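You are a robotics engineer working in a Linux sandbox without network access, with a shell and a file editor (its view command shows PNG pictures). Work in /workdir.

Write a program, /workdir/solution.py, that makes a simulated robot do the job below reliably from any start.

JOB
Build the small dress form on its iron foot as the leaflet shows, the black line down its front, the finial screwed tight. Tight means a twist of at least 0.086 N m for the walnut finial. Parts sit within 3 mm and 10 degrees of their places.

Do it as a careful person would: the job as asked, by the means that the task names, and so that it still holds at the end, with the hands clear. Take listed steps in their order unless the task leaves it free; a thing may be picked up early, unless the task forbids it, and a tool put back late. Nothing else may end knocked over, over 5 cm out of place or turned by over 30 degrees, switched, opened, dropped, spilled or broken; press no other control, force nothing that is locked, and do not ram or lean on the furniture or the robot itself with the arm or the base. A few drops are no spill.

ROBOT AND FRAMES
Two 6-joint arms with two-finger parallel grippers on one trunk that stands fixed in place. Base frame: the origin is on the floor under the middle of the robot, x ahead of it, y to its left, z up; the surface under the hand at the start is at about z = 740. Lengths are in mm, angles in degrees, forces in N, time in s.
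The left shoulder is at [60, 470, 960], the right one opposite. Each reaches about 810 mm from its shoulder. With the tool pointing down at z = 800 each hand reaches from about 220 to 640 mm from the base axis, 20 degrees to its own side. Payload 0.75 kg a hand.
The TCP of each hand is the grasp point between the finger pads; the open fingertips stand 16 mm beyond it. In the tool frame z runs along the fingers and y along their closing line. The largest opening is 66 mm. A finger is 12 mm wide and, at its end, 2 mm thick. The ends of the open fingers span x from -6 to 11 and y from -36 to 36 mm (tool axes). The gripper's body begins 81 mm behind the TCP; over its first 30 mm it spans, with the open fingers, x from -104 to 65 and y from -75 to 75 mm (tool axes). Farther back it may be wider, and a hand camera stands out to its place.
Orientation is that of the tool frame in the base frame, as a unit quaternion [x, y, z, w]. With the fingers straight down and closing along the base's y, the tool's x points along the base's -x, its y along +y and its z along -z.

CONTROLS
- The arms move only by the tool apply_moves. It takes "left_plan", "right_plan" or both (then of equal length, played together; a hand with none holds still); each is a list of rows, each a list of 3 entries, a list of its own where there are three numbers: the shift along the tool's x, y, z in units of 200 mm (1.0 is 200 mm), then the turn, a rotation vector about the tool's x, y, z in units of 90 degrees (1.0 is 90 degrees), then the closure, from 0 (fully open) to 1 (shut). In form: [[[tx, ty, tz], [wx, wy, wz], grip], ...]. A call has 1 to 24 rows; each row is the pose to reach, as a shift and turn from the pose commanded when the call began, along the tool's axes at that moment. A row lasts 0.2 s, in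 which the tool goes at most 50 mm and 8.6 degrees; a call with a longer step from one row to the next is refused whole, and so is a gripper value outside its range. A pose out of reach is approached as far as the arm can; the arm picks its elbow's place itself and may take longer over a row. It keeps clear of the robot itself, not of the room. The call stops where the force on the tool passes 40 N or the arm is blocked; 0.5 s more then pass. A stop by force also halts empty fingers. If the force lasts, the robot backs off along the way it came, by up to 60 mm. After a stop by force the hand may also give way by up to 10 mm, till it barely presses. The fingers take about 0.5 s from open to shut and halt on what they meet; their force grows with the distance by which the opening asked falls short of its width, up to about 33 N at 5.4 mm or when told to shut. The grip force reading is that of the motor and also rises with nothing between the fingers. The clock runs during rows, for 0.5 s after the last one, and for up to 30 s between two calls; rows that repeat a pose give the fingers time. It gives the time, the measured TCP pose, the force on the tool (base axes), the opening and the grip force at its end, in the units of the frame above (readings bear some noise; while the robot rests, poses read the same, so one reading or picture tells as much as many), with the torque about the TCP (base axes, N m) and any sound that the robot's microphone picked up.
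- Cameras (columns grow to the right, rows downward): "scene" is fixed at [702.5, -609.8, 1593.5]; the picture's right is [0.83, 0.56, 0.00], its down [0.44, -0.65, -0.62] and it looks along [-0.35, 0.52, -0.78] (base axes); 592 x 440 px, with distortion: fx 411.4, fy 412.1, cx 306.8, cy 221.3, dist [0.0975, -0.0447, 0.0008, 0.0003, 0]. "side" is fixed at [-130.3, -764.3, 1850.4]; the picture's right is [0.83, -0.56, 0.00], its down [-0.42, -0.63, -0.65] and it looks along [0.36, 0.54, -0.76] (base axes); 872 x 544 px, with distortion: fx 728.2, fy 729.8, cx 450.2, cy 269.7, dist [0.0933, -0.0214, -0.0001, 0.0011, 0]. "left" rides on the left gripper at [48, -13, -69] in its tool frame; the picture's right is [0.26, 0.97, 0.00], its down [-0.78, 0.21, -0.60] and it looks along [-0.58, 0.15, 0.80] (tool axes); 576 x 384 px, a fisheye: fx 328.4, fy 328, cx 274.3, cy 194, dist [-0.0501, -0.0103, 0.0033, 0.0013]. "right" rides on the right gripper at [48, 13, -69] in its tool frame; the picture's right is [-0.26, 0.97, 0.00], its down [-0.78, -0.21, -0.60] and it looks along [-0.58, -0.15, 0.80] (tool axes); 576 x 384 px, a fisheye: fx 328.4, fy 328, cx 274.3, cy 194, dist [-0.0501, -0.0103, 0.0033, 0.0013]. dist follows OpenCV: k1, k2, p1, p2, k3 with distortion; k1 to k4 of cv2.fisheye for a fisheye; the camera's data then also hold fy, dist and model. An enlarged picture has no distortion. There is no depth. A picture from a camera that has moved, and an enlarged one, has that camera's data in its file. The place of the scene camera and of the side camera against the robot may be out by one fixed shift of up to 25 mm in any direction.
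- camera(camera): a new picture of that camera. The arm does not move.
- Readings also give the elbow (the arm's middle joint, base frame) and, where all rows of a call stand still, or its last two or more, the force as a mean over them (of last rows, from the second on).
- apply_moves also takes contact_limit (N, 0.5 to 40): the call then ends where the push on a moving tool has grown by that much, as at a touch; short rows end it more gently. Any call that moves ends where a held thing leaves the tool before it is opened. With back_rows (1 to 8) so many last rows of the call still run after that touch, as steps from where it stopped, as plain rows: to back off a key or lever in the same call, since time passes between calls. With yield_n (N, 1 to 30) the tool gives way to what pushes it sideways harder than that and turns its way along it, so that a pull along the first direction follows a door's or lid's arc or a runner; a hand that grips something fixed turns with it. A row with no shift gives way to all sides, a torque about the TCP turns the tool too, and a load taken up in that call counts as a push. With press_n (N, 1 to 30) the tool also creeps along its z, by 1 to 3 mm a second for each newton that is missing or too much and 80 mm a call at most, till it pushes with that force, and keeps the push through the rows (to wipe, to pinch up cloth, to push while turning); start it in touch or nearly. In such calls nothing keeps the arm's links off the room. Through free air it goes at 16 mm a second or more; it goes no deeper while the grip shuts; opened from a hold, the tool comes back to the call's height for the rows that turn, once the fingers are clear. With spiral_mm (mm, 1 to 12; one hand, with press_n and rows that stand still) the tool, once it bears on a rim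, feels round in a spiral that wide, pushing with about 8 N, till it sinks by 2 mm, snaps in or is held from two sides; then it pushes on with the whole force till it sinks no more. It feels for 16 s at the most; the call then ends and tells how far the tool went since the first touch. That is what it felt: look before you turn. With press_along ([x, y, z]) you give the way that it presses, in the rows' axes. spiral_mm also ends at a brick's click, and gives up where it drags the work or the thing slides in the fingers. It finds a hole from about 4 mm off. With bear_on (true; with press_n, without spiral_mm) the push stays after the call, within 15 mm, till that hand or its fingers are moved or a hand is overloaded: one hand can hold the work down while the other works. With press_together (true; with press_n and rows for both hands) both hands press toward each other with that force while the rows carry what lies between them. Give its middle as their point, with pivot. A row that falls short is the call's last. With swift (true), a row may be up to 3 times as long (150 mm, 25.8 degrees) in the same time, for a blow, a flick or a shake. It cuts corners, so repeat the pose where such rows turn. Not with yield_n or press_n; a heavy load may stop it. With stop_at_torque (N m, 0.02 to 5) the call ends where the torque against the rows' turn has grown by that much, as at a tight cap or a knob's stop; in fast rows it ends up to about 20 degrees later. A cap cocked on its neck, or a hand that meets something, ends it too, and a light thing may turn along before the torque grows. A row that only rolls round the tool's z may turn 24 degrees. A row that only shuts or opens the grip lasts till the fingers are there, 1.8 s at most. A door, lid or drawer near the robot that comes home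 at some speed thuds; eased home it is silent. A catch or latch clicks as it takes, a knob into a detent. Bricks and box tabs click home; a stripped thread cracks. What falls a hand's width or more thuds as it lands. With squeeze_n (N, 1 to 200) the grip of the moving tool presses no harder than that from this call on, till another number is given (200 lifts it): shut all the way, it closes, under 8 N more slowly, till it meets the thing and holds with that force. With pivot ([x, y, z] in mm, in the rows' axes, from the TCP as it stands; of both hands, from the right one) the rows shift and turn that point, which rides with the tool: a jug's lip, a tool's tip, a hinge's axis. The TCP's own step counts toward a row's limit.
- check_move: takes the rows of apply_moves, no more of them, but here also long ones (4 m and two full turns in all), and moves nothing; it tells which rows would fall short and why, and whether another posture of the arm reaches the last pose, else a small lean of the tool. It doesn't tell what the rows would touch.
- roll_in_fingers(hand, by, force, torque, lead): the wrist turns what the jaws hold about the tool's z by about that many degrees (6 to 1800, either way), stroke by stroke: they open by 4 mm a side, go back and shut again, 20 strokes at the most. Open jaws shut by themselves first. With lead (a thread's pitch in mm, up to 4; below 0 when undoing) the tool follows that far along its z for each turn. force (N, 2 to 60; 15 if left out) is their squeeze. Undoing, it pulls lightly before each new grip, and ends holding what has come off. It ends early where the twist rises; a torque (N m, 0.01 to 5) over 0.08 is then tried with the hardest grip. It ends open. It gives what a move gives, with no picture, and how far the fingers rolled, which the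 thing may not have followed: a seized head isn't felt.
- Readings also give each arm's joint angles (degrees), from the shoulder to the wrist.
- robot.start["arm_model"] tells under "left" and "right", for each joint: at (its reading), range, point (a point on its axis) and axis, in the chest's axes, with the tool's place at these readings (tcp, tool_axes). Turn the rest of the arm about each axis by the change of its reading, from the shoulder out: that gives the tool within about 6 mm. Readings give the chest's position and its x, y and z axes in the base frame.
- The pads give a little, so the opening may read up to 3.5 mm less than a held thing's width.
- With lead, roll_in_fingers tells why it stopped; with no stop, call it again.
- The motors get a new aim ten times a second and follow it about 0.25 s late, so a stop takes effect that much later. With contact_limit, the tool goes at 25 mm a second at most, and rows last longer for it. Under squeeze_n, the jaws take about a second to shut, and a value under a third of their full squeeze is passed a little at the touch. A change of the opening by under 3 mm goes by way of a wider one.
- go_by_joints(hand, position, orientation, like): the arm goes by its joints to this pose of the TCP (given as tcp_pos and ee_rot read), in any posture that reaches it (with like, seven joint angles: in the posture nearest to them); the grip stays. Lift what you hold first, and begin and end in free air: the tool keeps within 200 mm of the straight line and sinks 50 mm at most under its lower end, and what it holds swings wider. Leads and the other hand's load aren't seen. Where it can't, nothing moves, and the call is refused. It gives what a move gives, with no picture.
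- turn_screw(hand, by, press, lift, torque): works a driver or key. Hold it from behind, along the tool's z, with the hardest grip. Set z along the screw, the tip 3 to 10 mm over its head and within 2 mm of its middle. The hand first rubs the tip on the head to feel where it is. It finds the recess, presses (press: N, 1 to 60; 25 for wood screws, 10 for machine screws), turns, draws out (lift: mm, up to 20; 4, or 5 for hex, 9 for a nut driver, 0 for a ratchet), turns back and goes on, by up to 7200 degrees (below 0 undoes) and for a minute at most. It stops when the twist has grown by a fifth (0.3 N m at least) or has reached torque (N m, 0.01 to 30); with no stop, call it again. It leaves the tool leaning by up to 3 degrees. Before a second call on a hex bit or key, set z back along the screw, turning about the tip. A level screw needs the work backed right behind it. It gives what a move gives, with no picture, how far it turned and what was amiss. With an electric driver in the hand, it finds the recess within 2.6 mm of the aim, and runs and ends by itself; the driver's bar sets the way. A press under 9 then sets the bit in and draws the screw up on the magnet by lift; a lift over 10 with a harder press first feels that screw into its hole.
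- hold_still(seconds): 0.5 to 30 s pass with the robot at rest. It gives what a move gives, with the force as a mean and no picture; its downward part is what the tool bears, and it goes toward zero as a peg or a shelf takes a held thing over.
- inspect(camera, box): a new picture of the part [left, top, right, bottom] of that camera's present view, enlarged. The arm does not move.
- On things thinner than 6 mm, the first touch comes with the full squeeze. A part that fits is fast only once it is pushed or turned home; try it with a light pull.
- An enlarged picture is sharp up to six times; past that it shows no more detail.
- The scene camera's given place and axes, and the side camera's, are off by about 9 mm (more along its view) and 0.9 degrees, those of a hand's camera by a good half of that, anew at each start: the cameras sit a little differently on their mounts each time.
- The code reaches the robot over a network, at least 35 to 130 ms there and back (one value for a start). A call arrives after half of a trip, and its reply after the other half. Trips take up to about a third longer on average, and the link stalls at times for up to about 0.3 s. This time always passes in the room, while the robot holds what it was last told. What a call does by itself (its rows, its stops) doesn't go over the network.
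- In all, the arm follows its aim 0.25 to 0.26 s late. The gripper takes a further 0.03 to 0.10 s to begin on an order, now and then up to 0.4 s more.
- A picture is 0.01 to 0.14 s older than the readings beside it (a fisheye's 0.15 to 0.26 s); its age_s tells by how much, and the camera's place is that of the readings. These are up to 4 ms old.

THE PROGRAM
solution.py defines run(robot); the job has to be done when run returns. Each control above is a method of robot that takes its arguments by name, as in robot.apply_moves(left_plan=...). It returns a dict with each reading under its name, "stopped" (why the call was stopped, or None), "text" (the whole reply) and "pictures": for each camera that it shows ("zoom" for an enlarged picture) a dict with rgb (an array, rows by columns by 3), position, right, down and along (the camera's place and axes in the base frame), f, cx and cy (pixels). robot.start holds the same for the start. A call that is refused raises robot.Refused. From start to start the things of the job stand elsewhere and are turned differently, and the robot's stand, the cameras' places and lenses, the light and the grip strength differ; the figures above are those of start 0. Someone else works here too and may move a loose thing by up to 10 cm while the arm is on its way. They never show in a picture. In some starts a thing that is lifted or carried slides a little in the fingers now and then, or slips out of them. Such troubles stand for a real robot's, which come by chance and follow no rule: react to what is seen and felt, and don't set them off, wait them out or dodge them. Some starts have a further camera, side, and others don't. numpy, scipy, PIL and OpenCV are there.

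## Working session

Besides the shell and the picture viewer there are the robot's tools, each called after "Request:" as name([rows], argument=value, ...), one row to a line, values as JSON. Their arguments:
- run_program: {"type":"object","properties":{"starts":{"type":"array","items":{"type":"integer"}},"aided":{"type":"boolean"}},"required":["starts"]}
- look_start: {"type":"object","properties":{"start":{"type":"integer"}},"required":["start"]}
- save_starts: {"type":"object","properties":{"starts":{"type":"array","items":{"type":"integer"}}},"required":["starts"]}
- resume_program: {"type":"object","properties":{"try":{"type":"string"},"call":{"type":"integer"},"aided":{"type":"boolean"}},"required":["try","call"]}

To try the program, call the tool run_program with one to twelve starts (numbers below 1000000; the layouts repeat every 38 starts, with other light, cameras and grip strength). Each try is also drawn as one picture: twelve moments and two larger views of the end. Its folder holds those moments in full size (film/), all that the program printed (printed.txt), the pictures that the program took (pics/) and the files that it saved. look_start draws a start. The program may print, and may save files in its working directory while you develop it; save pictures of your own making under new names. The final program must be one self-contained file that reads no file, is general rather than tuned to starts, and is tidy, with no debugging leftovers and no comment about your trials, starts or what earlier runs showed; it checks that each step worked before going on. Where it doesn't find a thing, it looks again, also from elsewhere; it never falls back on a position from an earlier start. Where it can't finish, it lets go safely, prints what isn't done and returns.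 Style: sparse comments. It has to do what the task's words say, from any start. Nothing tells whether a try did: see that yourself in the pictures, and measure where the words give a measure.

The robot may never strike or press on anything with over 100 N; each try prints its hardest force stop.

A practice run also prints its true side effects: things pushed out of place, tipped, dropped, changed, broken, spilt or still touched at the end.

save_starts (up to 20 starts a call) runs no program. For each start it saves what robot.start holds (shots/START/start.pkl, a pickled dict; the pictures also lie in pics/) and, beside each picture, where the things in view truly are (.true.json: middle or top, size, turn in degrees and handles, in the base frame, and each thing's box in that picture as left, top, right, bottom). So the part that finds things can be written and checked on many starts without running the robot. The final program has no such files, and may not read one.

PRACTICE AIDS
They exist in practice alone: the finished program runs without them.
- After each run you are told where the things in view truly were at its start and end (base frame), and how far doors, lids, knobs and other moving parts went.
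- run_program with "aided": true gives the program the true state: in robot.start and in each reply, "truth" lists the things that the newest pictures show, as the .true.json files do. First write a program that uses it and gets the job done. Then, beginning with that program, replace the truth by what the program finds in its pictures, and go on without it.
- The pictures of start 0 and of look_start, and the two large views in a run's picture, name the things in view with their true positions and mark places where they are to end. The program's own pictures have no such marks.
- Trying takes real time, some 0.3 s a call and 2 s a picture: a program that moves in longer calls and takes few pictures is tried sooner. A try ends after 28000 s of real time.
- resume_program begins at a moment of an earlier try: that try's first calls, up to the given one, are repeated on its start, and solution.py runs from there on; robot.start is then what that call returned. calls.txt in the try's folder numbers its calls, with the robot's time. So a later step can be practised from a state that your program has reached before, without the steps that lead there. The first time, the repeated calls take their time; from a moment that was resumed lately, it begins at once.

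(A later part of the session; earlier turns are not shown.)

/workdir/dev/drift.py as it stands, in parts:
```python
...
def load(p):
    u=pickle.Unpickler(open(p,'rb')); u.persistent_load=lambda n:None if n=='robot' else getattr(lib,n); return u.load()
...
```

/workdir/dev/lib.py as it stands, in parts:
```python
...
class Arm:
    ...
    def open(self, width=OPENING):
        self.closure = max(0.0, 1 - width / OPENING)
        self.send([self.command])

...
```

Request:
run_program(starts=[77,78,79,80,81,82,83,84,85,86,87,88], aided=true)

```text
start 77: the program ran to its end; ended at 837 s after 546 calls; force stops 0; side effects: none; picture: runs/024_start77/film.png
truly, at the start (base frame, mm): black iron foot middle [504.0, -142.0, 763.0], turned -107.0 degrees; walnut column middle [319.0, -52.0, 781.0], turned 8.0 degrees; walnut hem plate middle [335.0, 197.0, 760.0], turned -118.0 degrees; linen hem section middle [376.0, -558.0, 763.0], turned -36.0 degrees; linen hip section middle [314.0, 73.0, 765.0], turned 81.0 degrees; linen belly section middle [494.0, -522.0, 765.0], turned 50.0 degrees; linen waist section middle [428.0, 247.0, 763.0], turned 50.0 degrees; linen rib section middle [304.0, -285.0, 765.0], turned -45.0 degrees; linen bust section middle [545.0, 149.0, 765.0], turned 37.0 degrees; linen shoulder section middle [518.0, -317.0, 765.0], turned -126.0 degrees; linen neck middle [581.0, -442.0, 769.0], turned 39.0 degrees; silver neck ring middle [401.0, 13.0, 754.0], turned -73.0 degrees; walnut finial middle [345.0, -94.0, 761.0], turned -173.0 degrees; dress form work board middle [423.0, -155.0, 744.0], turned -89.0 degrees
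truly, at the end (base frame, mm): black iron foot middle [427.0, -209.0, 763.0], turned -106.0 degrees; walnut column middle [428.0, -208.0, 801.0], turned -106.0 degrees; walnut hem plate middle [429.0, -209.0, 835.0], turned -105.0 degrees; linen hem section middle [429.0, -209.0, 853.0], turned -106.0 degrees; linen hip section middle [430.0, -209.0, 877.0], turned -107.0 degrees; linen belly section middle [428.0, -208.0, 901.0], turned -107.0 degrees; linen waist section middle [427.0, -208.0, 925.0], turned -107.0 degrees; linen rib section middle [424.0, -207.0, 949.0], turned -107.0 degrees; linen bust section middle [423.0, -206.0, 973.0], turned -106.0 degrees; linen shoulder section middle [426.0, -207.0, 997.0], turned -106.0 degrees; linen neck middle [428.0, -207.0, 1024.0], turned -107.0 degrees; silver neck ring middle [427.0, -207.0, 1029.0], turned 69.0 degrees; walnut finial middle [428.0, -207.0, 1047.0], turned 149.0 degrees
Setback: the plate is not where it was.
Setback: the ring has shifted in the fingers.
The dress form is built and its finial is tight.

start 78: the program ran to its end; ended at 852 s after 578 calls; force stops 0; side effects: none; picture: runs/024_start78/film.png
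truly, at the start (base frame, mm): black iron foot middle [461.0, -72.0, 763.0], turned 179.0 degrees; walnut column middle [365.0, 277.0, 781.0], turned -121.0 degrees; walnut hem plate middle [251.0, 142.0, 760.0], turned -86.0 degrees; linen hem section middle [531.0, -186.0, 765.0], turned -158.0 degrees; linen hip section middle [451.0, 265.0, 765.0], turned 99.0 degrees; linen belly section middle [353.0, -139.0, 765.0], turned 93.0 degrees; linen waist section middle [326.0, 349.0, 762.0], turned -80.0 degrees; linen rib section middle [287.0, -272.0, 765.0], turned -145.0 degrees; linen bust section middle [413.0, 107.0, 765.0], turned 75.0 degrees; linen shoulder section middle [351.0, -378.0, 765.0], turned 78.0 degrees; linen neck middle [545.0, -344.0, 769.0], turned 35.0 degrees; silver neck ring middle [593.0, 47.0, 745.0], turned 112.0 degrees; walnut finial middle [293.0, -15.0, 761.0], turned -87.0 degrees; dress form work board middle [410.0, -58.0, 744.0], turned -87.0 degrees
truly, at the end (base frame, mm): black iron foot middle [380.0, -158.0, 763.0], turned 179.0 degrees; walnut column middle [380.0, -158.0, 801.0], turned 179.0 degrees; walnut hem plate middle [379.0, -159.0, 835.0], turned -180.0 degrees; linen hem section middle [379.0, -160.0, 853.0], turned 179.0 degrees; linen hip section middle [380.0, -160.0, 877.0], turned 179.0 degrees; linen belly section middle [380.0, -158.0, 901.0], turned 179.0 degrees; linen waist section middle [380.0, -156.0, 925.0], turned 179.0 degrees; linen rib section middle [380.0, -153.0, 949.0], turned 177.0 degrees; linen bust section middle [381.0, -152.0, 973.0], turned 175.0 degrees; linen shoulder section middle [381.0, -155.0, 997.0], turned 174.0 degrees; linen neck middle [380.0, -157.0, 1024.0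], turned 175.0 degrees; silver neck ring middle [380.0, -157.0, 1029.0], turned 109.0 degrees; walnut finial middle [380.0, -157.0, 1047.0], turned -125.0 degrees
Setback: the plate has shifted in the fingers.
Setback: the rib has shifted in the fingers.
Setback: a pose is out of the right arm's reach.
The dress form is built and its finial is tight.

start 79: the program ran to its end; ended at 902 s after 601 calls; force stops 0; side effects: none; picture: runs/024_start79/film.png
truly, at the start (base frame, mm): black iron foot middle [518.0, 94.0, 763.0], turned -90.0 degrees; walnut column middle [422.0, 439.0, 781.0], turned -179.0 degrees; walnut hem plate middle [536.0, 228.0, 760.0], turned 87.0 degrees; linen hem section middle [434.0, -47.0, 765.0], turned -24.0 degrees; linen hip section middle [579.0, 410.0, 765.0], turned -17.0 degrees; linen belly section middle [333.0, -205.0, 765.0], turned -138.0 degrees; linen waist section middle [348.0, 347.0, 765.0], turned 91.0 degrees; linen rib section middle [573.0, -241.0, 765.0], turned -44.0 degrees; linen bust section middle [407.0, 141.0, 765.0], turned -87.0 degrees; linen shoulder section middle [430.0, -313.0, 762.0], turned 166.0 degrees; linen neck middle [551.0, -96.0, 769.0], turned -78.0 degrees; silver neck ring middle [321.0, 9.0, 754.0], turned -176.0 degrees; walnut finial middle [343.0, 145.0, 761.0], turned -90.0 degrees; dress form work board middle [458.0, 94.0, 744.0], turned -90.0 degrees
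truly, at the end (base frame, mm): black iron foot middle [444.0, 251.0, 763.0], turned -96.0 degrees; walnut column middle [444.0, 251.0, 801.0], turned -99.0 degrees; walnut hem plate middle [446.0, 250.0, 835.0], turned -98.0 degrees; linen hem section middle [447.0, 250.0, 853.0], turned -100.0 degrees; linen hip section middle [447.0, 250.0, 877.0], turned -101.0 degrees; linen belly section middle [446.0, 250.0, 901.0], turned -101.0 degrees; linen waist section middle [445.0, 251.0, 925.0], turned -101.0 degrees; linen rib section middle [442.0, 251.0, 949.0], turned -101.0 degrees; linen bust section middle [441.0, 251.0, 973.0], turned -100.0 degrees; linen shoulder section middle [444.0, 250.0, 997.0], turned -100.0 degrees; linen neck middle [365.0, 265.0, 764.0], turned -109.0 degrees; silver neck ring middle [361.0, 267.0, 763.0], turned -109.0 degrees; walnut finial middle [344.0, 272.0, 764.0], turned -109.0 degrees
Setback: the left arm stopped: stopped in row 13 (left hand): the held thing left the tool; the commanded pose is now the measured one.
Setback: the left arm stopped: stopped in row 10 (left hand): the held thing left the tool; the commanded pose is now the measured one.
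Setback: the left arm stopped: stopped in row 11 (left hand): the held thing left the tool; the commanded pose is now the measured one.
The dress form is built and its finial is tight.

start 80: the program ran to its end; ended at 854 s after 562 calls; force stops 0; side effects: none; picture: runs/024_start80/film.png
truly, at the start (base frame, mm): black iron foot middle [569.0, -7.0, 763.0], turned 69.0 degrees; walnut column middle [404.0, 95.0, 781.0], turned 97.0 degrees; walnut hem plate middle [385.0, 228.0, 760.0], turned 86.0 degrees; linen hem section middle [349.0, -335.0, 765.0], turned -106.0 degrees; linen hip section middle [576.0, 247.0, 765.0], turned -178.0 degrees; linen belly section middle [624.0, -203.0, 765.0], turned -79.0 degrees; linen waist section middle [482.0, 381.0, 765.0], turned -169.0 degrees; linen rib section middle [328.0, -149.0, 765.0], turned -142.0 degrees; linen bust section middle [321.0, 127.0, 765.0], turned 101.0 degrees; linen shoulder section middle [491.0, -147.0, 765.0], turned -102.0 degrees; linen neck middle [501.0, -318.0, 769.0], turned -12.0 degrees; silver neck ring middle [299.0, 265.0, 753.0], turned -83.0 degrees; walnut finial middle [425.0, 48.0, 761.0], turned -29.0 degrees; dress form work board middle [463.0, -2.0, 744.0], turned -91.0 degrees; dress form leaflet middle [800.0, -90.0, 873.0], turned -86.0 degrees
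truly, at the end (base frame, mm): black iron foot middle [427.0, 238.0, 763.0], turned 70.0 degrees; walnut column middle [427.0, 238.0, 801.0], turned 69.0 degrees; walnut hem plate middle [426.0, 238.0, 835.0], turned 70.0 degrees; linen hem section middle [425.0, 238.0, 853.0], turned 69.0 degrees; linen hip section middle [425.0, 238.0, 877.0], turned 67.0 degrees; linen belly section middle [426.0, 238.0, 901.0], turned 67.0 degrees; linen waist section middle [427.0, 238.0, 925.0], turned 67.0 degrees; linen rib section middle [430.0, 237.0, 949.0], turned 68.0 degrees; linen bust section middle [431.0, 237.0, 973.0], turned 68.0 degrees; linen shoulder section middle [428.0, 238.0, 997.0], turned 66.0 degrees; linen neck middle [426.0, 239.0, 1024.0], turned 66.0 degrees; silver neck ring middle [426.0, 239.0, 1029.0], turned 39.0 degrees; walnut finial middle [426.0, 239.0, 1047.0], turned -33.0 degrees
Setback: the belly has shifted in the fingers.
Setback: the left arm stopped: stopped in row 12 (left hand): the held thing left the tool; the commanded pose is now the measured one.
Setback: the right arm stopped: stopped in row 2 (right hand): the held thing left the tool; the commanded pose is now the measured one.
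The dress form is built and its finial is tight.

start 81: the program ran to its end; ended at 895 s after 612 calls; force stops 0; side effects: none; picture: runs/024_start81/film.png
truly, at the start (base frame, mm): black iron foot middle [522.0, -10.0, 763.0], turned -90.0 degrees; walnut column middle [570.0, 82.0, 781.0], turned 129.0 degrees; walnut hem plate middle [324.0, 59.0, 760.0], turned 87.0 degrees; linen hem section middle [450.0, -244.0, 765.0], turned -146.0 degrees; linen hip section middle [466.0, 253.0, 765.0], turned -96.0 degrees; linen belly section middle [547.0, -365.0, 765.0], turned 142.0 degrees; linen waist section middle [407.0, 105.0, 765.0], turned 60.0 degrees; linen rib section middle [316.0, -157.0, 765.0], turned 123.0 degrees; linen bust section middle [489.0, 395.0, 763.0], turned 121.0 degrees; linen shoulder section middle [568.0, -203.0, 765.0], turned 18.0 degrees; linen neck middle [453.0, -121.0, 769.0], turned -132.0 degrees; silver neck ring middle [625.0, 104.0, 754.0], turned 61.0 degrees; walnut finial middle [387.0, 37.0, 761.0], turned -167.0 degrees; dress form work board middle [462.0, -10.0, 744.0], turned -90.0 degrees
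truly, at the end (base frame, mm): black iron foot middle [426.0, -205.0, 763.0], turned -92.0 degrees; walnut column middle [426.0, -205.0, 801.0], turned -92.0 degrees; walnut hem plate middle [428.0, -205.0, 835.0], turned -90.0 degrees; linen hem section middle [428.0, -205.0, 853.0], turned -92.0 degrees; linen hip section middle [429.0, -205.0, 877.0], turned -92.0 degrees; linen belly section middle [428.0, -205.0, 901.0], turned -92.0 degrees; linen waist section middle [426.0, -205.0, 925.0], turned -92.0 degrees; linen rib section middle [423.0, -205.0, 949.0], turned -91.0 degrees; linen bust section middle [422.0, -205.0, 973.0], turned -91.0 degrees; linen shoulder section middle [425.0, -205.0, 997.0], turned -93.0 degrees; linen neck middle [427.0, -205.0, 1024.0], turned -92.0 degrees; silver neck ring middle [427.0, -206.0, 1029.0], turned 9.0 degrees; walnut finial middle [427.0, -205.0, 1047.0], turned 155.0 degrees
Setback: the right arm stopped: stopped in row 1 (right hand): the held thing left the tool; the commanded pose is now the measured one.
Setback: the right arm stopped: stopped in row 10 (right hand): the held thing left the tool; the commanded pose is now the measured one.
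Setback: the rib is not where it was.
The dress form is built and its finial is tight.

start 82: the program ran to its end; ended at 1396 s after 929 calls; force stops 0; side effects: none; picture: runs/024_start82/film.png
truly, at the start (base frame, mm): black iron foot middle [522.0, -160.0, 763.0], turned -90.0 degrees; walnut column middle [425.0, -77.0, 781.0], turned -18.0 degrees; walnut hem plate middle [581.0, 123.0, 760.0], turned -74.0 degrees; linen hem section middle [333.0, -448.0, 765.0], turned -70.0 degrees; linen hip section middle [450.0, 103.0, 765.0], turned 119.0 degrees; linen belly section middle [417.0, -229.0, 765.0], turned -91.0 degrees; linen waist section middle [406.0, 241.0, 763.0], turned 11.0 degrees; linen rib section middle [512.0, -540.0, 765.0], turned 67.0 degrees; linen bust section middle [540.0, -26.0, 765.0], turned 136.0 degrees; linen shoulder section middle [366.0, -571.0, 761.0], turned 2.0 degrees; linen neck middle [417.0, -449.0, 769.0], turned -14.0 degrees; silver neck ring middle [519.0, -281.0, 754.0], turned 168.0 degrees; walnut finial middle [356.0, -129.0, 761.0], turned 36.0 degrees; dress form work board middle [462.0, -160.0, 744.0], turned -90.0 degrees
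truly, at the end (base frame, mm): black iron foot middle [448.0, -233.0, 763.0], turned -89.0 degrees; walnut column middle [448.0, -233.0, 801.0], turned -92.0 degrees; walnut hem plate middle [450.0, -233.0, 835.0], turned -92.0 degrees; linen hem section middle [451.0, -233.0, 853.0], turned -94.0 degrees; linen hip section middle [451.0, -232.0, 877.0], turned -94.0 degrees; linen belly section middle [450.0, -232.0, 901.0], turned -92.0 degrees; linen waist section middle [449.0, -232.0, 925.0], turned -92.0 degrees; linen rib section middle [446.0, -232.0, 949.0], turned -92.0 degrees; linen bust section middle [445.0, -232.0, 973.0], turned -91.0 degrees; linen shoulder section middle [448.0, -232.0, 997.0], turned -92.0 degrees; linen neck middle [369.0, -182.0, 763.0], turned -120.0 degrees; silver neck ring middle [365.0, -180.0, 763.0], turned -120.0 degrees; walnut finial middle [350.0, -171.0, 763.0], turned 60.0 degrees
Setback: the plate has shifted in the fingers.
Setback: the finial is not tight on the ring.
Setback: the finial is not in its place.
Setback: the ring is not in its place.
Setback: the neck is not in its place.
Setback: the neck is not where it was.
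Setback: the neck is not to be seen.
Setback: the neck is not where it was.
Setback: the neck is not to be seen.
Setback: the neck is not where it was.
Setback: the neck is not to be seen.
Setback: the neck is not where it was.
Setback: the neck is not to be seen.
Setback: the neck is not where it was.
Setback: the neck is not to be seen.
Setback: the neck is not to be seen.
Setback: the neck is not where it was.
Not done: the neck is not on, the ring is not on, the finial is not on (the neck is not where it was).

start 83: the program ran to its end; ended at 1044 s after 705 calls; force stops 0; side effects: none; picture: runs/024_start83/film.png
truly, at the start (base frame, mm): black iron foot middle [501.0, 62.0, 763.0], turned -9.0 degrees; walnut column middle [453.0, 440.0, 781.0], turned 10.0 degrees; walnut hem plate middle [589.0, 179.0, 760.0], turned 0.0 degrees; linen hem section middle [335.0, -284.0, 765.0], turned 8.0 degrees; linen hip section middle [478.0, 354.0, 765.0], turned -177.0 degrees; linen belly section middle [529.0, -122.0, 765.0], turned 159.0 degrees; linen waist section middle [341.0, 333.0, 765.0], turned 151.0 degrees; linen rib section middle [462.0, -318.0, 763.0], turned -20.0 degrees; linen bust section middle [600.0, 305.0, 765.0], turned 21.0 degrees; linen shoulder section middle [355.0, -82.0, 765.0], turned 170.0 degrees; linen neck middle [474.0, -195.0, 769.0], turned 146.0 degrees; silver neck ring middle [324.0, -195.0, 754.0], turned 66.0 degrees; walnut finial middle [350.0, 143.0, 761.0], turned -94.0 degrees; dress form work board middle [461.0, 84.0, 744.0], turned -94.0 degrees
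truly, at the end (base frame, mm): black iron foot middle [438.0, 220.0, 763.0], turned -11.0 degrees; walnut column middle [439.0, 220.0, 801.0], turned -11.0 degrees; walnut hem plate middle [439.0, 222.0, 835.0], turned -11.0 degrees; linen hem section middle [439.0, 222.0, 853.0], turned -13.0 degrees; linen hip section middle [439.0, 223.0, 877.0], turned -14.0 degrees; linen belly section middle [439.0, 222.0, 901.0], turned -13.0 degrees; linen waist section middle [439.0, 220.0, 925.0], turned -14.0 degrees; linen rib section middle [438.0, 217.0, 949.0], turned -13.0 degrees; linen bust section middle [438.0, 216.0, 973.0], turned -12.0 degrees; linen shoulder section middle [439.0, 219.0, 997.0], turned -13.0 degrees; linen neck middle [440.0, 221.0, 1024.0], turned -13.0 degrees; silver neck ring middle [439.0, 221.0, 1029.0], turned 100.0 degrees; walnut finial middle [440.0, 221.0, 1047.0], turned -131.0 degrees
Setback: the waist has shifted in the fingers.
Setback: a pose is out of the left arm's reach.
Setback: the right arm stopped: stopped in row 1 (left hand): the held thing left the tool; the commanded pose is now the measured one.
Setback: the left arm stopped: stopped in row 21 (left hand): the held thing left the tool; the commanded pose is now the measured one.
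Setback: the neck is not in the fingers.
Setback: no arm can bring the neck within reach.
The dress form is built and its finial is tight.

start 84: the program ran to its end; ended at 1507 s after 977 calls; force stops 0; side effects: none; picture: runs/024_start84/film.png
truly, at the start (base frame, mm): black iron foot middle [505.0, -75.0, 763.0], turned 17.0 degrees; walnut column middle [592.0, 36.0, 772.0], turned -172.0 degrees; walnut hem plate middle [458.0, 261.0, 760.0], turned -75.0 degrees; linen hem section middle [361.0, -117.0, 765.0], turned -78.0 degrees; linen hip section middle [400.0, 101.0, 765.0], turned -24.0 degrees; linen belly section middle [402.0, -464.0, 763.0], turned 176.0 degrees; linen waist section middle [333.0, 284.0, 765.0], turned -77.0 degrees; linen rib section middle [523.0, -312.0, 765.0], turned -4.0 degrees; linen bust section middle [286.0, 125.0, 765.0], turned -76.0 degrees; linen shoulder section middle [308.0, -298.0, 765.0], turned 146.0 degrees; linen neck middle [514.0, -398.0, 769.0], turned -71.0 degrees; silver neck ring middle [395.0, 14.0, 754.0], turned -25.0 degrees; walnut finial middle [297.0, -10.0, 761.0], turned -90.0 degrees; dress form work board middle [412.0, -60.0, 744.0], turned -90.0 degrees; dress form leaflet middle [747.0, -35.0, 873.0], turned -86.0 degrees
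truly, at the end (base frame, mm): black iron foot middle [396.0, -176.0, 763.0], turned 18.0 degrees; walnut column middle [396.0, -176.0, 801.0], turned 14.0 degrees; walnut hem plate middle [396.0, -174.0, 835.0], turned 12.0 degrees; linen hem section middle [395.0, -173.0, 853.0], turned 10.0 degrees; linen hip section middle [395.0, -173.0, 877.0], turned 8.0 degrees; linen belly section middle [395.0, -174.0, 901.0], turned 7.0 degrees; linen waist section middle [396.0, -176.0, 925.0], turned 7.0 degrees; linen rib section middle [396.0, -179.0, 949.0], turned 9.0 degrees; linen bust section middle [397.0, -180.0, 973.0], turned 11.0 degrees; linen shoulder section middle [396.0, -176.0, 997.0], turned 13.0 degrees; linen neck middle [448.0, -357.0, 763.0], turned 41.0 degrees; silver neck ring middle [444.0, -353.0, 763.0], turned 41.0 degrees; walnut finial middle [433.0, -340.0, 763.0], turned -139.0 degrees; checked neckerchief middle [792.0, -569.0, 761.0], its own corners [[764.0, -606.0, 741.0], [691.0, -520.0, 744.0], [765.0, -506.0, 765.0], [920.0, -657.0, 741.0]], 26% lying open; dress form work board middle [412.0, -60.0, 744.0], turned -90.0 degrees
Setback: the left arm stopped: stopped in row 5 (left hand): the held thing left the tool; the commanded pose is now the measured one.
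Setback: the hip is not where it was.
Setback: the finial is not tight on the ring.
Setback: the finial is not in its place.
Setback: the ring is not in its place.
Setback: the neck is not in its place.
Setback: the neck is not to be seen.
Setback: the neck is not where it was.
Setback: the neck is not to be seen.
Setback: the neck is not to be seen.
Setback: the neck is not to be seen.
Setback: the neck is not to be seen.
Setback: the neck is not to be seen.
Setback: the neck is not to be seen.
Setback: the neck is not to be seen.

start 85: the program ran to its end; ended at 827 s after 560 calls; force stops 0; side effects: none; picture: runs/024_start85/film.png
truly, at the start (base frame, mm): black iron foot middle [522.0, 40.0, 763.0], turned -90.0 degrees; walnut column middle [554.0, 342.0, 781.0], turned 13.0 degrees; walnut hem plate middle [601.0, 219.0, 760.0], turned 149.0 degrees; linen hem section middle [390.0, -242.0, 765.0], turned -99.0 degrees; linen hip section middle [447.0, 326.0, 765.0], turned -97.0 degrees; linen belly section middle [485.0, -174.0, 765.0], turned 124.0 degrees; linen waist section middle [337.0, 346.0, 765.0], turned 57.0 degrees; linen rib section middle [561.0, -292.0, 765.0], turned -91.0 degrees; linen bust section middle [364.0, 190.0, 765.0], turned -149.0 degrees; linen shoulder section middle [330.0, -77.0, 765.0], turned 112.0 degrees; linen neck middle [367.0, -383.0, 752.0], turned -178.0 degrees; silver neck ring middle [458.0, 150.0, 754.0], turned -146.0 degrees; walnut finial middle [371.0, 103.0, 761.0], turned -63.0 degrees; dress form work board middle [462.0, 40.0, 744.0], turned -90.0 degrees
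truly, at the end (base frame, mm): black iron foot middle [445.0, 255.0, 763.0], turned -90.0 degrees; walnut column middle [445.0, 255.0, 801.0], turned -91.0 degrees; walnut hem plate middle [447.0, 255.0, 835.0], turned -90.0 degrees; linen hem section middle [448.0, 255.0, 853.0], turned -91.0 degrees; linen hip section middle [448.0, 255.0, 877.0], turned -92.0 degrees; linen belly section middle [448.0, 255.0, 901.0], turned -92.0 degrees; linen waist section middle [446.0, 255.0, 925.0], turned -92.0 degrees; linen rib section middle [443.0, 255.0, 949.0], turned -91.0 degrees; linen bust section middle [442.0, 255.0, 973.0], turned -91.0 degrees; linen shoulder section middle [446.0, 255.0, 997.0], turned -92.0 degrees; linen neck middle [447.0, 255.0, 1024.0], turned -91.0 degrees; silver neck ring middle [447.0, 256.0, 1029.0], turned -166.0 degrees; walnut finial middle [447.0, 255.0, 1047.0], turned -61.0 degrees
The dress form is built and its finial is tight.

start 86: the program ran to its end; ended at 776 s after 516 calls; force stops 0; side effects: none; picture: runs/024_start86/film.png
truly, at the start (base frame, mm): black iron foot middle [558.0, 284.0, 763.0], turned 13.0 degrees; walnut column middle [660.0, 428.0, 754.0], turned 89.0 degrees; walnut hem plate middle [448.0, 612.0, 760.0], turned 30.0 degrees; linen hem section middle [418.0, -96.0, 765.0], turned 26.0 degrees; linen hip section middle [502.0, 411.0, 765.0], turned 12.0 degrees; linen belly section middle [563.0, 18.0, 765.0], turned -13.0 degrees; linen waist section middle [319.0, 327.0, 765.0], turned 126.0 degrees; linen rib section middle [362.0, 180.0, 765.0], turned 0.0 degrees; linen bust section middle [571.0, 535.0, 765.0], turned 178.0 degrees; linen shoulder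 section middle [584.0, 152.0, 765.0], turned 41.0 degrees; linen neck middle [328.0, -23.0, 769.0], turned 18.0 degrees; silver neck ring middle [436.0, 206.0, 754.0], turned 109.0 degrees; walnut finial middle [431.0, 340.0, 761.0], turned -77.0 degrees; dress form work board middle [462.0, 290.0, 744.0], turned -90.0 degrees
truly, at the end (base frame, mm): black iron foot middle [448.0, 470.0, 763.0], turned 12.0 degrees; walnut column middle [448.0, 470.0, 801.0], turned 12.0 degrees; walnut hem plate middle [448.0, 471.0, 835.0], turned 12.0 degrees; linen hem section middle [447.0, 472.0, 853.0], turned 11.0 degrees; linen hip section middle [447.0, 472.0, 877.0], turned 10.0 degrees; linen belly section middle [448.0, 470.0, 901.0], turned 10.0 degrees; linen waist section middle [448.0, 469.0, 925.0], turned 10.0 degrees; linen rib section middle [449.0, 466.0, 949.0], turned 12.0 degrees; linen bust section middle [449.0, 465.0, 973.0], turned 11.0 degrees; linen shoulder section middle [448.0, 468.0, 997.0], turned 10.0 degrees; linen neck middle [448.0, 470.0, 1024.0], turned 11.0 degrees; silver neck ring middle [448.0, 469.0, 1029.0], turned 134.0 degrees; walnut finial middle [448.0, 470.0, 1047.0], turned -116.0 degrees; dress form work board middle [462.0, 290.0, 744.0], turned -90.0 degrees
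The dress form is built and its finial is tight.

start 87: the program ran to its end; ended at 816 s after 546 calls; force stops 0; side effects: none; picture: runs/024_start87/film.png
truly, at the start (base frame, mm): black iron foot middle [514.0, -38.0, 763.0], turned -89.0 degrees; walnut column middle [474.0, 280.0, 781.0], turned -77.0 degrees; walnut hem plate middle [462.0, 97.0, 760.0], turned 103.0 degrees; linen hem section middle [322.0, -394.0, 765.0], turned 131.0 degrees; linen hip section middle [371.0, 147.0, 765.0], turned -108.0 degrees; linen belly section middle [543.0, -356.0, 765.0], turned 11.0 degrees; linen waist section middle [381.0, 304.0, 765.0], turned 140.0 degrees; linen rib section middle [363.0, -184.0, 765.0], turned 47.0 degrees; linen bust section middle [578.0, 254.0, 765.0], turned -149.0 degrees; linen shoulder section middle [464.0, -199.0, 765.0], turned -116.0 degrees; linen neck middle [591.0, -177.0, 769.0], turned 79.0 degrees; silver neck ring middle [297.0, -43.0, 754.0], turned 123.0 degrees; walnut finial middle [321.0, 24.0, 761.0], turned 77.0 degrees; dress form work board middle [454.0, -38.0, 744.0], turned -89.0 degrees
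truly, at the end (base frame, mm): black iron foot middle [459.0, -257.0, 763.0], turned -89.0 degrees; walnut column middle [459.0, -257.0, 801.0], turned -92.0 degrees; walnut hem plate middle [461.0, -257.0, 835.0], turned -92.0 degrees; linen hem section middle [461.0, -257.0, 853.0], turned -93.0 degrees; linen hip section middle [462.0, -257.0, 877.0], turned -95.0 degrees; linen belly section middle [460.0, -257.0, 901.0], turned -94.0 degrees; linen waist section middle [458.0, -258.0, 925.0], turned -94.0 degrees; linen rib section middle [455.0, -258.0, 949.0], turned -93.0 degrees; linen bust section middle [454.0, -258.0, 973.0], turned -93.0 degrees; linen shoulder section middle [457.0, -259.0, 997.0], turned -94.0 degrees; linen neck middle [458.0, -259.0, 1024.0], turned -94.0 degrees; silver neck ring middle [457.0, -259.0, 1029.0], turned 29.0 degrees; walnut finial middle [458.0, -259.0, 1047.0], turned 18.0 degrees
The dress form is built and its finial is tight.

start 88: the program ran to its end; ended at 935 s after 610 calls; force stops 0; side effects: none; picture: runs/024_start88/film.png
truly, at the start (base frame, mm): black iron foot middle [555.0, -67.0, 763.0], turned 47.0 degrees; walnut column middle [488.0, 311.0, 781.0], turned 36.0 degrees; walnut hem plate middle [532.0, 229.0, 760.0], turned -176.0 degrees; linen hem section middle [339.0, -88.0, 765.0], turned 176.0 degrees; linen hip section middle [455.0, 89.0, 765.0], turned -111.0 degrees; linen belly section middle [523.0, -429.0, 765.0], turned 168.0 degrees; linen waist section middle [323.0, 286.0, 765.0], turned 145.0 degrees; linen rib section middle [598.0, -209.0, 765.0], turned 169.0 degrees; linen bust section middle [356.0, 181.0, 765.0], turned 170.0 degrees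; linen shoulder section middle [454.0, -277.0, 765.0], turned -139.0 degrees; linen neck middle [426.0, -113.0, 769.0], turned 18.0 degrees; silver neck ring middle [370.0, -286.0, 754.0], turned 56.0 degrees; walnut finial middle [434.0, -28.0, 761.0], turned 152.0 degrees; dress form work board middle [456.0, -58.0, 744.0], turned -90.0 degrees
truly, at the end (base frame, mm): black iron foot middle [439.0, -257.0, 763.0], turned 46.0 degrees; walnut column middle [439.0, -257.0, 801.0], turned 44.0 degrees; walnut hem plate middle [438.0, -255.0, 835.0], turned 44.0 degrees; linen hem section middle [438.0, -255.0, 853.0], turned 43.0 degrees; linen hip section middle [438.0, -255.0, 877.0], turned 43.0 degrees; linen belly section middle [439.0, -256.0, 901.0], turned 43.0 degrees; linen waist section middle [440.0, -257.0, 925.0], turned 44.0 degrees; linen rib section middle [443.0, -259.0, 949.0], turned 44.0 degrees; linen bust section middle [444.0, -259.0, 973.0], turned 45.0 degrees; linen shoulder section middle [442.0, -257.0, 997.0], turned 45.0 degrees; linen neck middle [440.0, -255.0, 1024.0], turned 42.0 degrees; silver neck ring middle [440.0, -255.0, 1029.0], turned 4.0 degrees; walnut finial middle [440.0, -255.0, 1047.0], turned 112.0 degrees
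Setback: the plate is not where it was.
Setback: the plate lies differently.
Setback: the plate has shifted in the fingers.
The dress form is built and its finial is tight.
```

```bash
cd /workdir; for s in 79 82 84; do echo "#### $s"; awk '/twists/{p=1} p' runs/024_start$s/log.txt | head -22 | cut -c1-330; done
```

```text
#### 79
 860.2 c564 twists [ 0.  0.  0.  5.  9.  7.  6.  5. 11. 10.  7. 11. 12. 19.] 4.0
 860.2 c566 TRUTH wound {'foot': [444.0, 251.0, -96.0], 'column': [444.0, 251.0, -102.0], 'plate': [445.0, 251.0, -109.0], 'hem': [446.0, 251.0, -112.0], 'hip': [446.0, 251.0, -114.0], 'belly': [445.0, 252.0, -117.0], 'waist': [443.0, 253.0, -120.0], 'rib': [441.0, 255.0, -123.0], 'bust': [440.0, 256.0, -125.0], 'shoulder': [442
 860.2 c567 look 94 left shoulder q0.54 s0.41 [0.3 2.3 0.6] [-0.3  0.1 -0.2]
 860.2 c567 askew [-0.4  1.6  0. ] -30.2
 873.0 c576 look 95 left shoulder q0.57 s0.36 [ 2.3 -1.2  0.5] [-0.2  0.2 -3.8]
 873.0 c576 askew [ 1.7 -1.9  0. ] -3.8
 883.6 c585 look 96 left shoulder q0.55 s0.37 [ 1.8 -0.5  0.7] [-0.3 -0.  -2.3]
 883.6 c585 askew [ 1.1 -1.2  0. ] -2.3
 895.0 c594 SOUND heard: thud
 898.4 c598 look 97 left finial q0.58 s0.54 [  3.4  10.5 -17. ] [ 0.7 -0.1 -0.7]
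 898.4 c600 TRUTH end {'foot': [444.0, 251.0, -96.0], 'column': [444.0, 251.0, -99.0], 'plate': [446.0, 250.0, -98.0], 'hem': [447.0, 250.0, -100.0], 'hip': [447.0, 250.0, -101.0], 'belly': [446.0, 250.0, -101.0], 'waist': [445.0, 251.0, -101.0], 'rib': [442.0, 251.0, -101.0], 'bust': [441.0, 251.0, -100.0], 'shoulder': [444.0, 
 901.5 c601 END cpu 43 wall 1600
#### 82
 732.6 c492 twists [ 0.  0.  0.  5.  6.  9. 12. 10.  6. 15. 13.  8. 10. 11.  8. 12.] 4.0
 732.6 c494 TRUTH wound {'foot': [448.0, -233.0, -89.0], 'column': [448.0, -233.0, -95.0], 'plate': [449.0, -233.0, -102.0], 'hem': [450.0, -234.0, -104.0], 'hip': [449.0, -234.0, -107.0], 'belly': [448.0, -234.0, -109.0], 'waist': [446.0, -233.0, -112.0], 'rib': [444.0, -232.0, -115.0], 'bust': [443.0, -231.0, -117.0], 'shoulde
 732.6 c495 look 78 right shoulder NONE
 732.6 c495 askew [0. 0. 0.] -30
 745.2 c504 look 79 right shoulder q0.53 s0.35 [-1.  -0.1 -0.7] [-0.1  0.2 -4.4]
 745.2 c504 askew [ 1.7 -1.1  0. ] -4.4
 756.1 c513 look 80 right shoulder q0.59 s0.37 [-0.5 -0.3  0. ] [-0.3 -0.1 -3.8]
 756.1 c513 askew [ 2.1 -1.3  0. ] -3.8
 768.0 c522 SOUND heard: thud
 771.5 c526 look 81 right finial NONE
 771.5 c526 TROUBLE the finial is not tight on the ring
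 775.9 c530 look 82 right finial NONE
 783.3 c533 look 83 right finial NONE
 783.3 c533 TROUBLE the finial is not in its place
 794.1 c536 scan 84 right finial q0.63 t2 [ 349. -166.  738.];
 794.1 c536 scan 85 right finial q0.63 t2 [ 349. -166.  738.];
 794.1 c536 hunted [('finial', (array([ 348.7, -171.1,  748.7]), 0))]
 799.8 c538 look 86 right ring NONE
 807.4 c541 look 87 right ring NONE
 807.4 c541 TROUBLE the ring is not in its place
 812.2 c543 scan 88 right
 812.2 c543 scan 89 right
#### 84
 798.5 c528 twists [ 0.  0.  0.  8. 13. 14. 14.] 3.0
 798.5 c530 TRUTH wound {'foot': [396.0, -176.0, 18.0], 'column': [396.0, -176.0, 12.0], 'plate': [396.0, -174.0, 5.0], 'hem': [395.0, -174.0, 3.0], 'hip': [395.0, -173.0, 1.0], 'belly': [395.0, -174.0, -2.0], 'waist': [395.0, -176.0, -5.0], 'rib': [395.0, -179.0, -7.0], 'bust': [394.0, -180.0, -10.0], 'shoulder': [394.0, -177.0
 798.5 c531 look 84 right shoulder q0.62 s0.43 [-2.3 -1.9  0.1] [-0.  -0.1 -1.3]
 798.5 c531 askew [-1.3  0.1  0. ] -31.3
 810.6 c540 look 85 right shoulder q0.66 s0.44 [-0.7 -1.1 -0.2] [-0.  -0.1 -6.5]
 810.6 c540 askew [0.3 0.9 0. ] -6.5
 820.9 c549 look 86 right shoulder q0.63 s0.43 [-0.8 -1.  -0.2] [ 0.1 -0.2 -6.5]
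 820.9 c549 askew [0.2 1.  0. ] -6.5
 832.3 c558 SOUND heard: thud
 835.5 c562 look 87 right finial NONE
 835.5 c562 TROUBLE the finial is not tight on the ring
 840.4 c566 look 88 right finial NONE
 847.7 c569 look 89 right finial NONE
 847.7 c569 TROUBLE the finial is not in its place
 851.2 c571 scan 90 right finial q0.67 t1 [ 503. -293.  740.];
 851.2 c571 scan 91 right finial q0.67 t1 [ 503. -293.  740.];
 851.2 c571 hunted [('finial', (array([ 495.2, -292.9,  750. ]), 0))]
 854.9 c573 look 92 right ring NONE
 862.4 c576 look 93 right ring NONE
 862.4 c576 TROUBLE the ring is not in its place
 866.7 c578 scan 94 right
 866.7 c578 scan 95 right
```

```bash
cd /workdir && for d in runs/024_start*; do echo "$(basename $d) $(grep -E 'askew' $d/log.txt | sed 's/.*askew//' | tr -s ' ' | tr '\n' ';') $(awk '/twists/{p=1} p' $d/log.txt | grep 'look.*shoulder' | head -3 | awk '{printf "%s %s, ",$7,$8}')"; done
```

```text
024_start77  [-0.4 -2.3 0. ] -30.8; [1.7 1.8 0. ] -3.0; [0.7 0.6 0. ] -0.9; q0.63 s0.42, q0.64 s0.35, q0.65 s0.34, 
024_start78  [0. 0. 0.] -30; [ 0.1 -2.8 0. ] -3.2; [1.4 0.3 0. ] -5.2; NONE , q0.59 s0.39, q0.54 s0.36, 
024_start79  [-0.4 1.6 0. ] -30.2; [ 1.7 -1.9 0. ] -3.8; [ 1.1 -1.2 0. ] -2.3; q0.54 s0.41, q0.57 s0.36, q0.55 s0.37, 
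024_start80  [0. 0. 0.] -30; [0. 0. 0.] 0; NONE , NONE , 
024_start81  [-0.2 0.3 0. ] -32.0; [ 0. -0.5 0. ] -2.8; q0.57 s0.40, q0.56 s0.45, 
024_start82  [0. 0. 0.] -30; [ 1.7 -1.1 0. ] -4.4; [ 2.1 -1.3 0. ] -3.8; NONE , q0.53 s0.35, q0.59 s0.37, 
024_start83  [-1.6 0.9 0. ] -30.3; [0.4 0.7 0. ] -3.3; q0.61 s0.42, q0.65 s0.33, 
024_start84  [-1.3 0.1 0. ] -31.3; [0.3 0.9 0. ] -6.5; [0.2 1. 0. ] -6.5; q0.62 s0.43, q0.66 s0.44, q0.63 s0.43, 
024_start85  [0. 0. 0.] -30; [ 1.1 -0.3 0. ] -1.7; NONE , q0.57 s0.39, 
024_start86  [-3.3 2. 0. ] -31.8; [-0.4 0.5 0. ] -3.1; q0.62 s0.44, q0.66 s0.53, 
024_start87  [0. 0. 0.] -30; [0. 0. 0.] 0; NONE , NONE , 
024_start88  [-3.2 -2.4 0. ] -30.1; [1.8 0.5 0. ] -3.2; [ 0.6 -0.4 0. ] -2.0; q0.61 s0.33, q0.64 s0.33, q0.66 s0.33, 
```

```bash
cd /workdir && python3 - <<'E'
import pickle,numpy as np
np.set_printoptions(precision=1,suppress=True,linewidth=220)
for s,a,b in ((79,565,600),(84,549,563),(77,530,550)):
    print('####',s)
    for r in pickle.load(open('runs/024_start%d/moves.pkl'%s,'rb')):
        if a<=r['c']<=b: print(r['c'],r['who'][-3:],r['command'],r['motors']-r['command'],np.array(r['force']),r['torque'][2])
E
ls runs/024_start79/pics | tail -12
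```

```text
#### 79
568 ['screw', 'straighten', 'roll'] [ -30.9   17.7   66.6    4.2   96.6 -103.9] [ 0.   0.   0.1 -0.   0.1  0.2] [-0.8 -0.8  0.2] -0.04
569 ['straighten', 'line_up', 'follow'] [ -30.9   16.7   66.1    3.8   96.3 -103.7] [ 0.   0.9  0.6  0.2  0.2 -0.2] [ 0.3 -0.2 -0.7] -0.01
570 ['screw', 'straighten', 'roll'] [ -30.9   16.7   66.1    3.8   96.3 -119.7] [0.  0.6 0.6 0.1 0.1 0.4] [-0.3  0.3 -2.5] -0.04
571 ['screw', 'straighten', 'roll'] [-30.9  16.7  66.1   3.8  96.3 -91.7] [ 0.   0.6  0.2 -0.   0.4 -0.6] [-0.3  0.5 -1.7] 0.05
572 ['screw', 'straighten', 'roll'] [ -30.9   16.7   66.1    3.8   96.3 -112.7] [ 0.   0.6  0.2 -0.   0.3  0.4] [ 0.2 -0.6 -1.4] -0.03
573 ['screw', 'straighten', 'roll'] [-30.9  16.7  66.1   3.8  96.3 -98.7] [ 0.   0.5  0.3 -0.   0.1 -0.5] [ 1.6  0.1 -0.9] 0.04
574 ['screw', 'straighten', 'roll'] [ -30.9   16.7   66.1    3.8   96.3 -105.7] [0.  0.6 0.1 0.1 0.2 0.3] [-0.5 -0.4 -0.1] 0.0
575 ['screw', 'straighten', 'roll'] [ -30.9   16.7   66.1    3.8   96.3 -103.7] [ 0.   0.6  0.2 -0.   0.2 -0.6] [ 1.4 -1.1  0.1] 0.0
577 ['screw', 'straighten', 'roll'] [ -30.9   16.7   66.1    3.8   96.3 -108.2] [0.  0.5 0.3 0.1 0.1 0.3] [ 0.3  0.7 -0.4] -0.05
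578 ['straighten', 'line_up', 'follow'] [ -31.    16.1   65.7    4.1   96.9 -107.7] [-0.   0.7  0.7  0.  -0.  -0.2] [ 0.8  0.1 -2. ] 0.01
579 ['screw', 'straighten', 'roll'] [ -31.    16.1   65.7    4.1   96.9 -123.7] [ 0.   0.8  0.3 -0.1  0.1  0.4] [ 0.6  0.1 -1.5] -0.01
580 ['screw', 'straighten', 'roll'] [-31.   16.1  65.7   4.1  96.9 -95.7] [ 0.   0.6  0.4 -0.1 -0.1 -0.2] [ 0.9 -0.1 -1.4] 0.03
581 ['screw', 'straighten', 'roll'] [ -31.    16.1   65.7    4.1   96.9 -116.7] [ 0.1  0.6  0.4 -0.  -0.1  0.1] [ 0.5  0.  -0.9] -0.04
582 ['screw', 'straighten', 'roll'] [ -31.    16.1   65.7    4.1   96.9 -102.7] [ 0.   0.6  0.2  0.   0.1 -0.5] [ 0.7 -0.9 -0.9] 0.04
583 ['screw', 'straighten', 'roll'] [ -31.    16.1   65.7    4.1   96.9 -109.7] [ 0.   0.6  0.2  0.  -0.1  0.3] [ 2.5 -1.   0.3] 0.0
584 ['screw', 'straighten', 'roll'] [ -31.    16.1   65.7    4.1   96.9 -107.7] [ 0.   0.6  0.  -0.1  0.5 -0.3] [-1.8  0.2 -2.3] 0.03
586 ['screw', 'straighten', 'roll'] [ -31.    16.1   65.7    4.1   96.9 -110.4] [0.  0.6 0.  0.1 0.4 0.2] [ 0.7  0.2 -0.5] -0.01
587 ['straighten', 'line_up', 'follow'] [ -31.    15.7   65.1    4.3   97.7 -110.1] [ 0.   0.7  0.5 -0.   0.1 -0.2] [ 0.7 -1.3 -0.2] 0.02
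588 ['screw', 'straighten', 'roll'] [ -31.    15.7   65.1    4.3   97.7 -126.1] [ 0.1  0.6  0.4 -0.   0.2  0.4] [ 0.1 -0.5 -0.5] -0.02
589 ['screw', 'straighten', 'roll'] [-31.   15.7  65.1   4.3  97.7 -98.1] [ 0.   0.5  0.2 -0.2  0.3 -0.6] [-0.1 -0.2 -1.2] 0.03
590 ['screw', 'straighten', 'roll'] [ -31.    15.7   65.1    4.3   97.7 -119.1] [ 0.1  0.6  0.1 -0.   0.1  0.1] [ 1.8 -1.  -0.4] 0.02
591 ['screw', 'straighten', 'roll'] [ -31.    15.7   65.1    4.3   97.7 -105.1] [ 0.   0.5  0.1 -0.1  0.3 -0.4] [ 0.   0.1 -1.5] 0.03
592 ['screw', 'straighten', 'roll'] [ -31.    15.7   65.1    4.3   97.7 -112.1] [-0.   0.5  0.1  0.1  0.1  0.5] [ 0.8 -0.1 -0.5] -0.02
593 ['screw', 'straighten', 'roll'] [ -31.    15.7   65.1    4.3   97.7 -110.1] [-0.   0.6 -0.   0.1  0.4 -0.5] [ 1.2 -0.7 -0.6] 0.0
594 ['start_thread', 'screw', 'open'] [ -31.    15.7   65.1    4.3   97.7 -110.1] [ 0.1  0.4  0.2 -0.2  0.1 -0.1] [ 2.2 -0.3 -0.1] 0.06
595 ['screw', 'free_hand', 'open'] [ -31.    15.7   65.1    4.3   97.7 -110.1] [ 0.   0.5  0.1  0.   0.3 -0.2] [0.2 0.4 0.1] -0.02
596 ['free_hand', 'glide', 'follow'] [ -31.2   18.2   51.7    4.4  107.9 -110.2] [ 0.2 -0.5  0.5 -0.1  0.1 -0. ] [-2.3  0.9 -1.6] -0.02
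#### 84
550 ['screw', 'straighten', 'roll'] [  41.1   12.9   69.3    1.3   90.9 -126. ] [ 0.2  0.7 -0.3 -0.   0.3  0.2] [1.9 1.6 0.4] -0.03
551 ['straighten', 'line_up', 'follow'] [  40.9   12.1   68.6    1.1   91.5 -125.5] [ 0.3  1.1  0.1  0.1  0.4 -0.5] [ 0.1 -0.1 -1.8] -0.03
552 ['screw', 'straighten', 'roll'] [  40.9   12.1   68.6    1.1   91.5 -141.5] [ 0.3  0.7  0.  -0.1 -0.1  0.2] [ 1.3  1.7 -0.2] -0.03
553 ['screw', 'straighten', 'roll'] [  40.9   12.1   68.6    1.1   91.5 -113.5] [ 0.3  0.6 -0.  -0.2  0.2 -0.4] [ 0.7  1.6 -0.1] 0.03
554 ['screw', 'straighten', 'roll'] [  40.9   12.1   68.6    1.1   91.5 -134.5] [ 0.3  0.5  0.1 -0.   0.   0.3] [0.2 0.3 0.1] -0.04
555 ['screw', 'straighten', 'roll'] [  40.9   12.1   68.6    1.1   91.5 -120.5] [ 0.3  0.6 -0.  -0.1  0.2 -0.5] [ 0.3  0.8 -0.7] 0.05
556 ['screw', 'straighten', 'roll'] [  40.9   12.1   68.6    1.1   91.5 -127.5] [0.2 0.5 0.1 0.1 0.1 0.3] [ 0.5  0.4 -0.8] -0.01
557 ['screw', 'straighten', 'roll'] [  40.9   12.1   68.6    1.1   91.5 -125.5] [ 0.2  0.5 -0.   0.  -0.  -0.4] [1.8 1.2 0.4] 0.05
558 ['start_thread', 'screw', 'open'] [  40.9   12.1   68.6    1.1   91.5 -125.5] [ 0.2  0.6 -0.2  0.1 -0.1 -0.3] [1.7 2.  1.4] 0.02
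559 ['screw', 'free_hand', 'open'] [  40.9   12.1   68.6    1.1   91.5 -125.5] [ 0.2  0.5 -0.   0.1  0.  -0.3] [-0.2  0.2 -0.5] 0.0
560 ['free_hand', 'glide', 'follow'] [  40.9   13.6   56.4    1.2  101.2 -125.7] [ 0.2 -1.   1.1  0.  -0.1 -0.2] [-2.5 -1.5 -2.5] -0.02
563 ['work', 'free_hand', 'open'] [  41.1   12.7   57.5    1.2  101.1 -125.8] [-0.   0.5  0.1  0.   0.   0.1] [-0.1  0.3  0.9] 0.0
#### 77
530 ['screw', 'straighten', 'roll'] [  34.7   17.2   65.2    2.4   95.7 -102.4] [-0.   0.7 -0.   0.   0.2  0.2] [0.5 1.1 0.8] -0.03
531 ['straighten', 'line_up', 'follow'] [  34.8   16.8   64.6    2.3   96.6 -102.3] [-0.   0.8  0.6  0.1 -0.1 -0.1] [ 1.5 -0.3 -1.5] 0.0
532 ['screw', 'straighten', 'roll'] [  34.8   16.8   64.6    2.3   96.6 -118.3] [-0.1  0.8  0.2 -0.  -0.   0.3] [ 1.6  1.9 -0.5] -0.06
533 ['screw', 'straighten', 'roll'] [ 34.8  16.8  64.6   2.3  96.6 -90.3] [-0.1  0.7  0.1 -0.1 -0.  -0.8] [ 0.5  0.8 -0.5] 0.0
534 ['screw', 'straighten', 'roll'] [  34.8   16.8   64.6    2.3   96.6 -111.3] [-0.   0.7 -0.1 -0.1  0.3  0. ] [-0.6 -0.6 -0.6] -0.05
535 ['screw', 'straighten', 'roll'] [ 34.8  16.8  64.6   2.3  96.6 -97.3] [-0.   0.7 -0.  -0.2  0.3 -0.7] [ 0.7  0.8 -0.9] 0.0
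536 ['screw', 'straighten', 'roll'] [  34.8   16.8   64.6    2.3   96.6 -104.3] [-0.   0.6  0.1 -0.3  0.2  0.3] [ 0.3  0.5 -1.3] -0.01
537 ['screw', 'straighten', 'roll'] [  34.8   16.8   64.6    2.3   96.6 -102.3] [-0.1  0.6  0.1 -0.1  0.2 -0.7] [-0.2  0.2 -1.2] 0.02
539 ['start_thread', 'screw', 'open'] [  34.8   16.8   64.6    2.3   96.6 -102.3] [-0.1  0.6 -0.  -0.1  0.2 -0.5] [ 0.3 -0.2 -1. ] 0.02
540 ['screw', 'free_hand', 'open'] [  34.8   16.8   64.6    2.3   96.6 -102.3] [-0.   0.5  0.1 -0.2  0.  -0.5] [ 1.   1.  -0.6] 0.0
541 ['free_hand', 'glide', 'follow'] [  35.    19.3   51.6    2.2  106.7 -102.8] [-0.3 -0.6  0.8 -0.1 -0.2 -0.1] [-1.6 -1.9 -1.9] 0.03
546 ['go', 'travel', 'follow'] [ -1.1 -26.7 107.9   2.5  97.2 -60.6] [ 0.4  0.5  0.1 -0.1  0.1 -0.1] [1.9 0.4 1.9] 0.03
618_zoom.json
618_zoom.png
627_zoom.json
627_zoom.png
636_zoom.json
636_zoom.png
649_zoom.json
649_zoom.png
650_scene.json
650_scene.png
651_left.json
651_left.png
```

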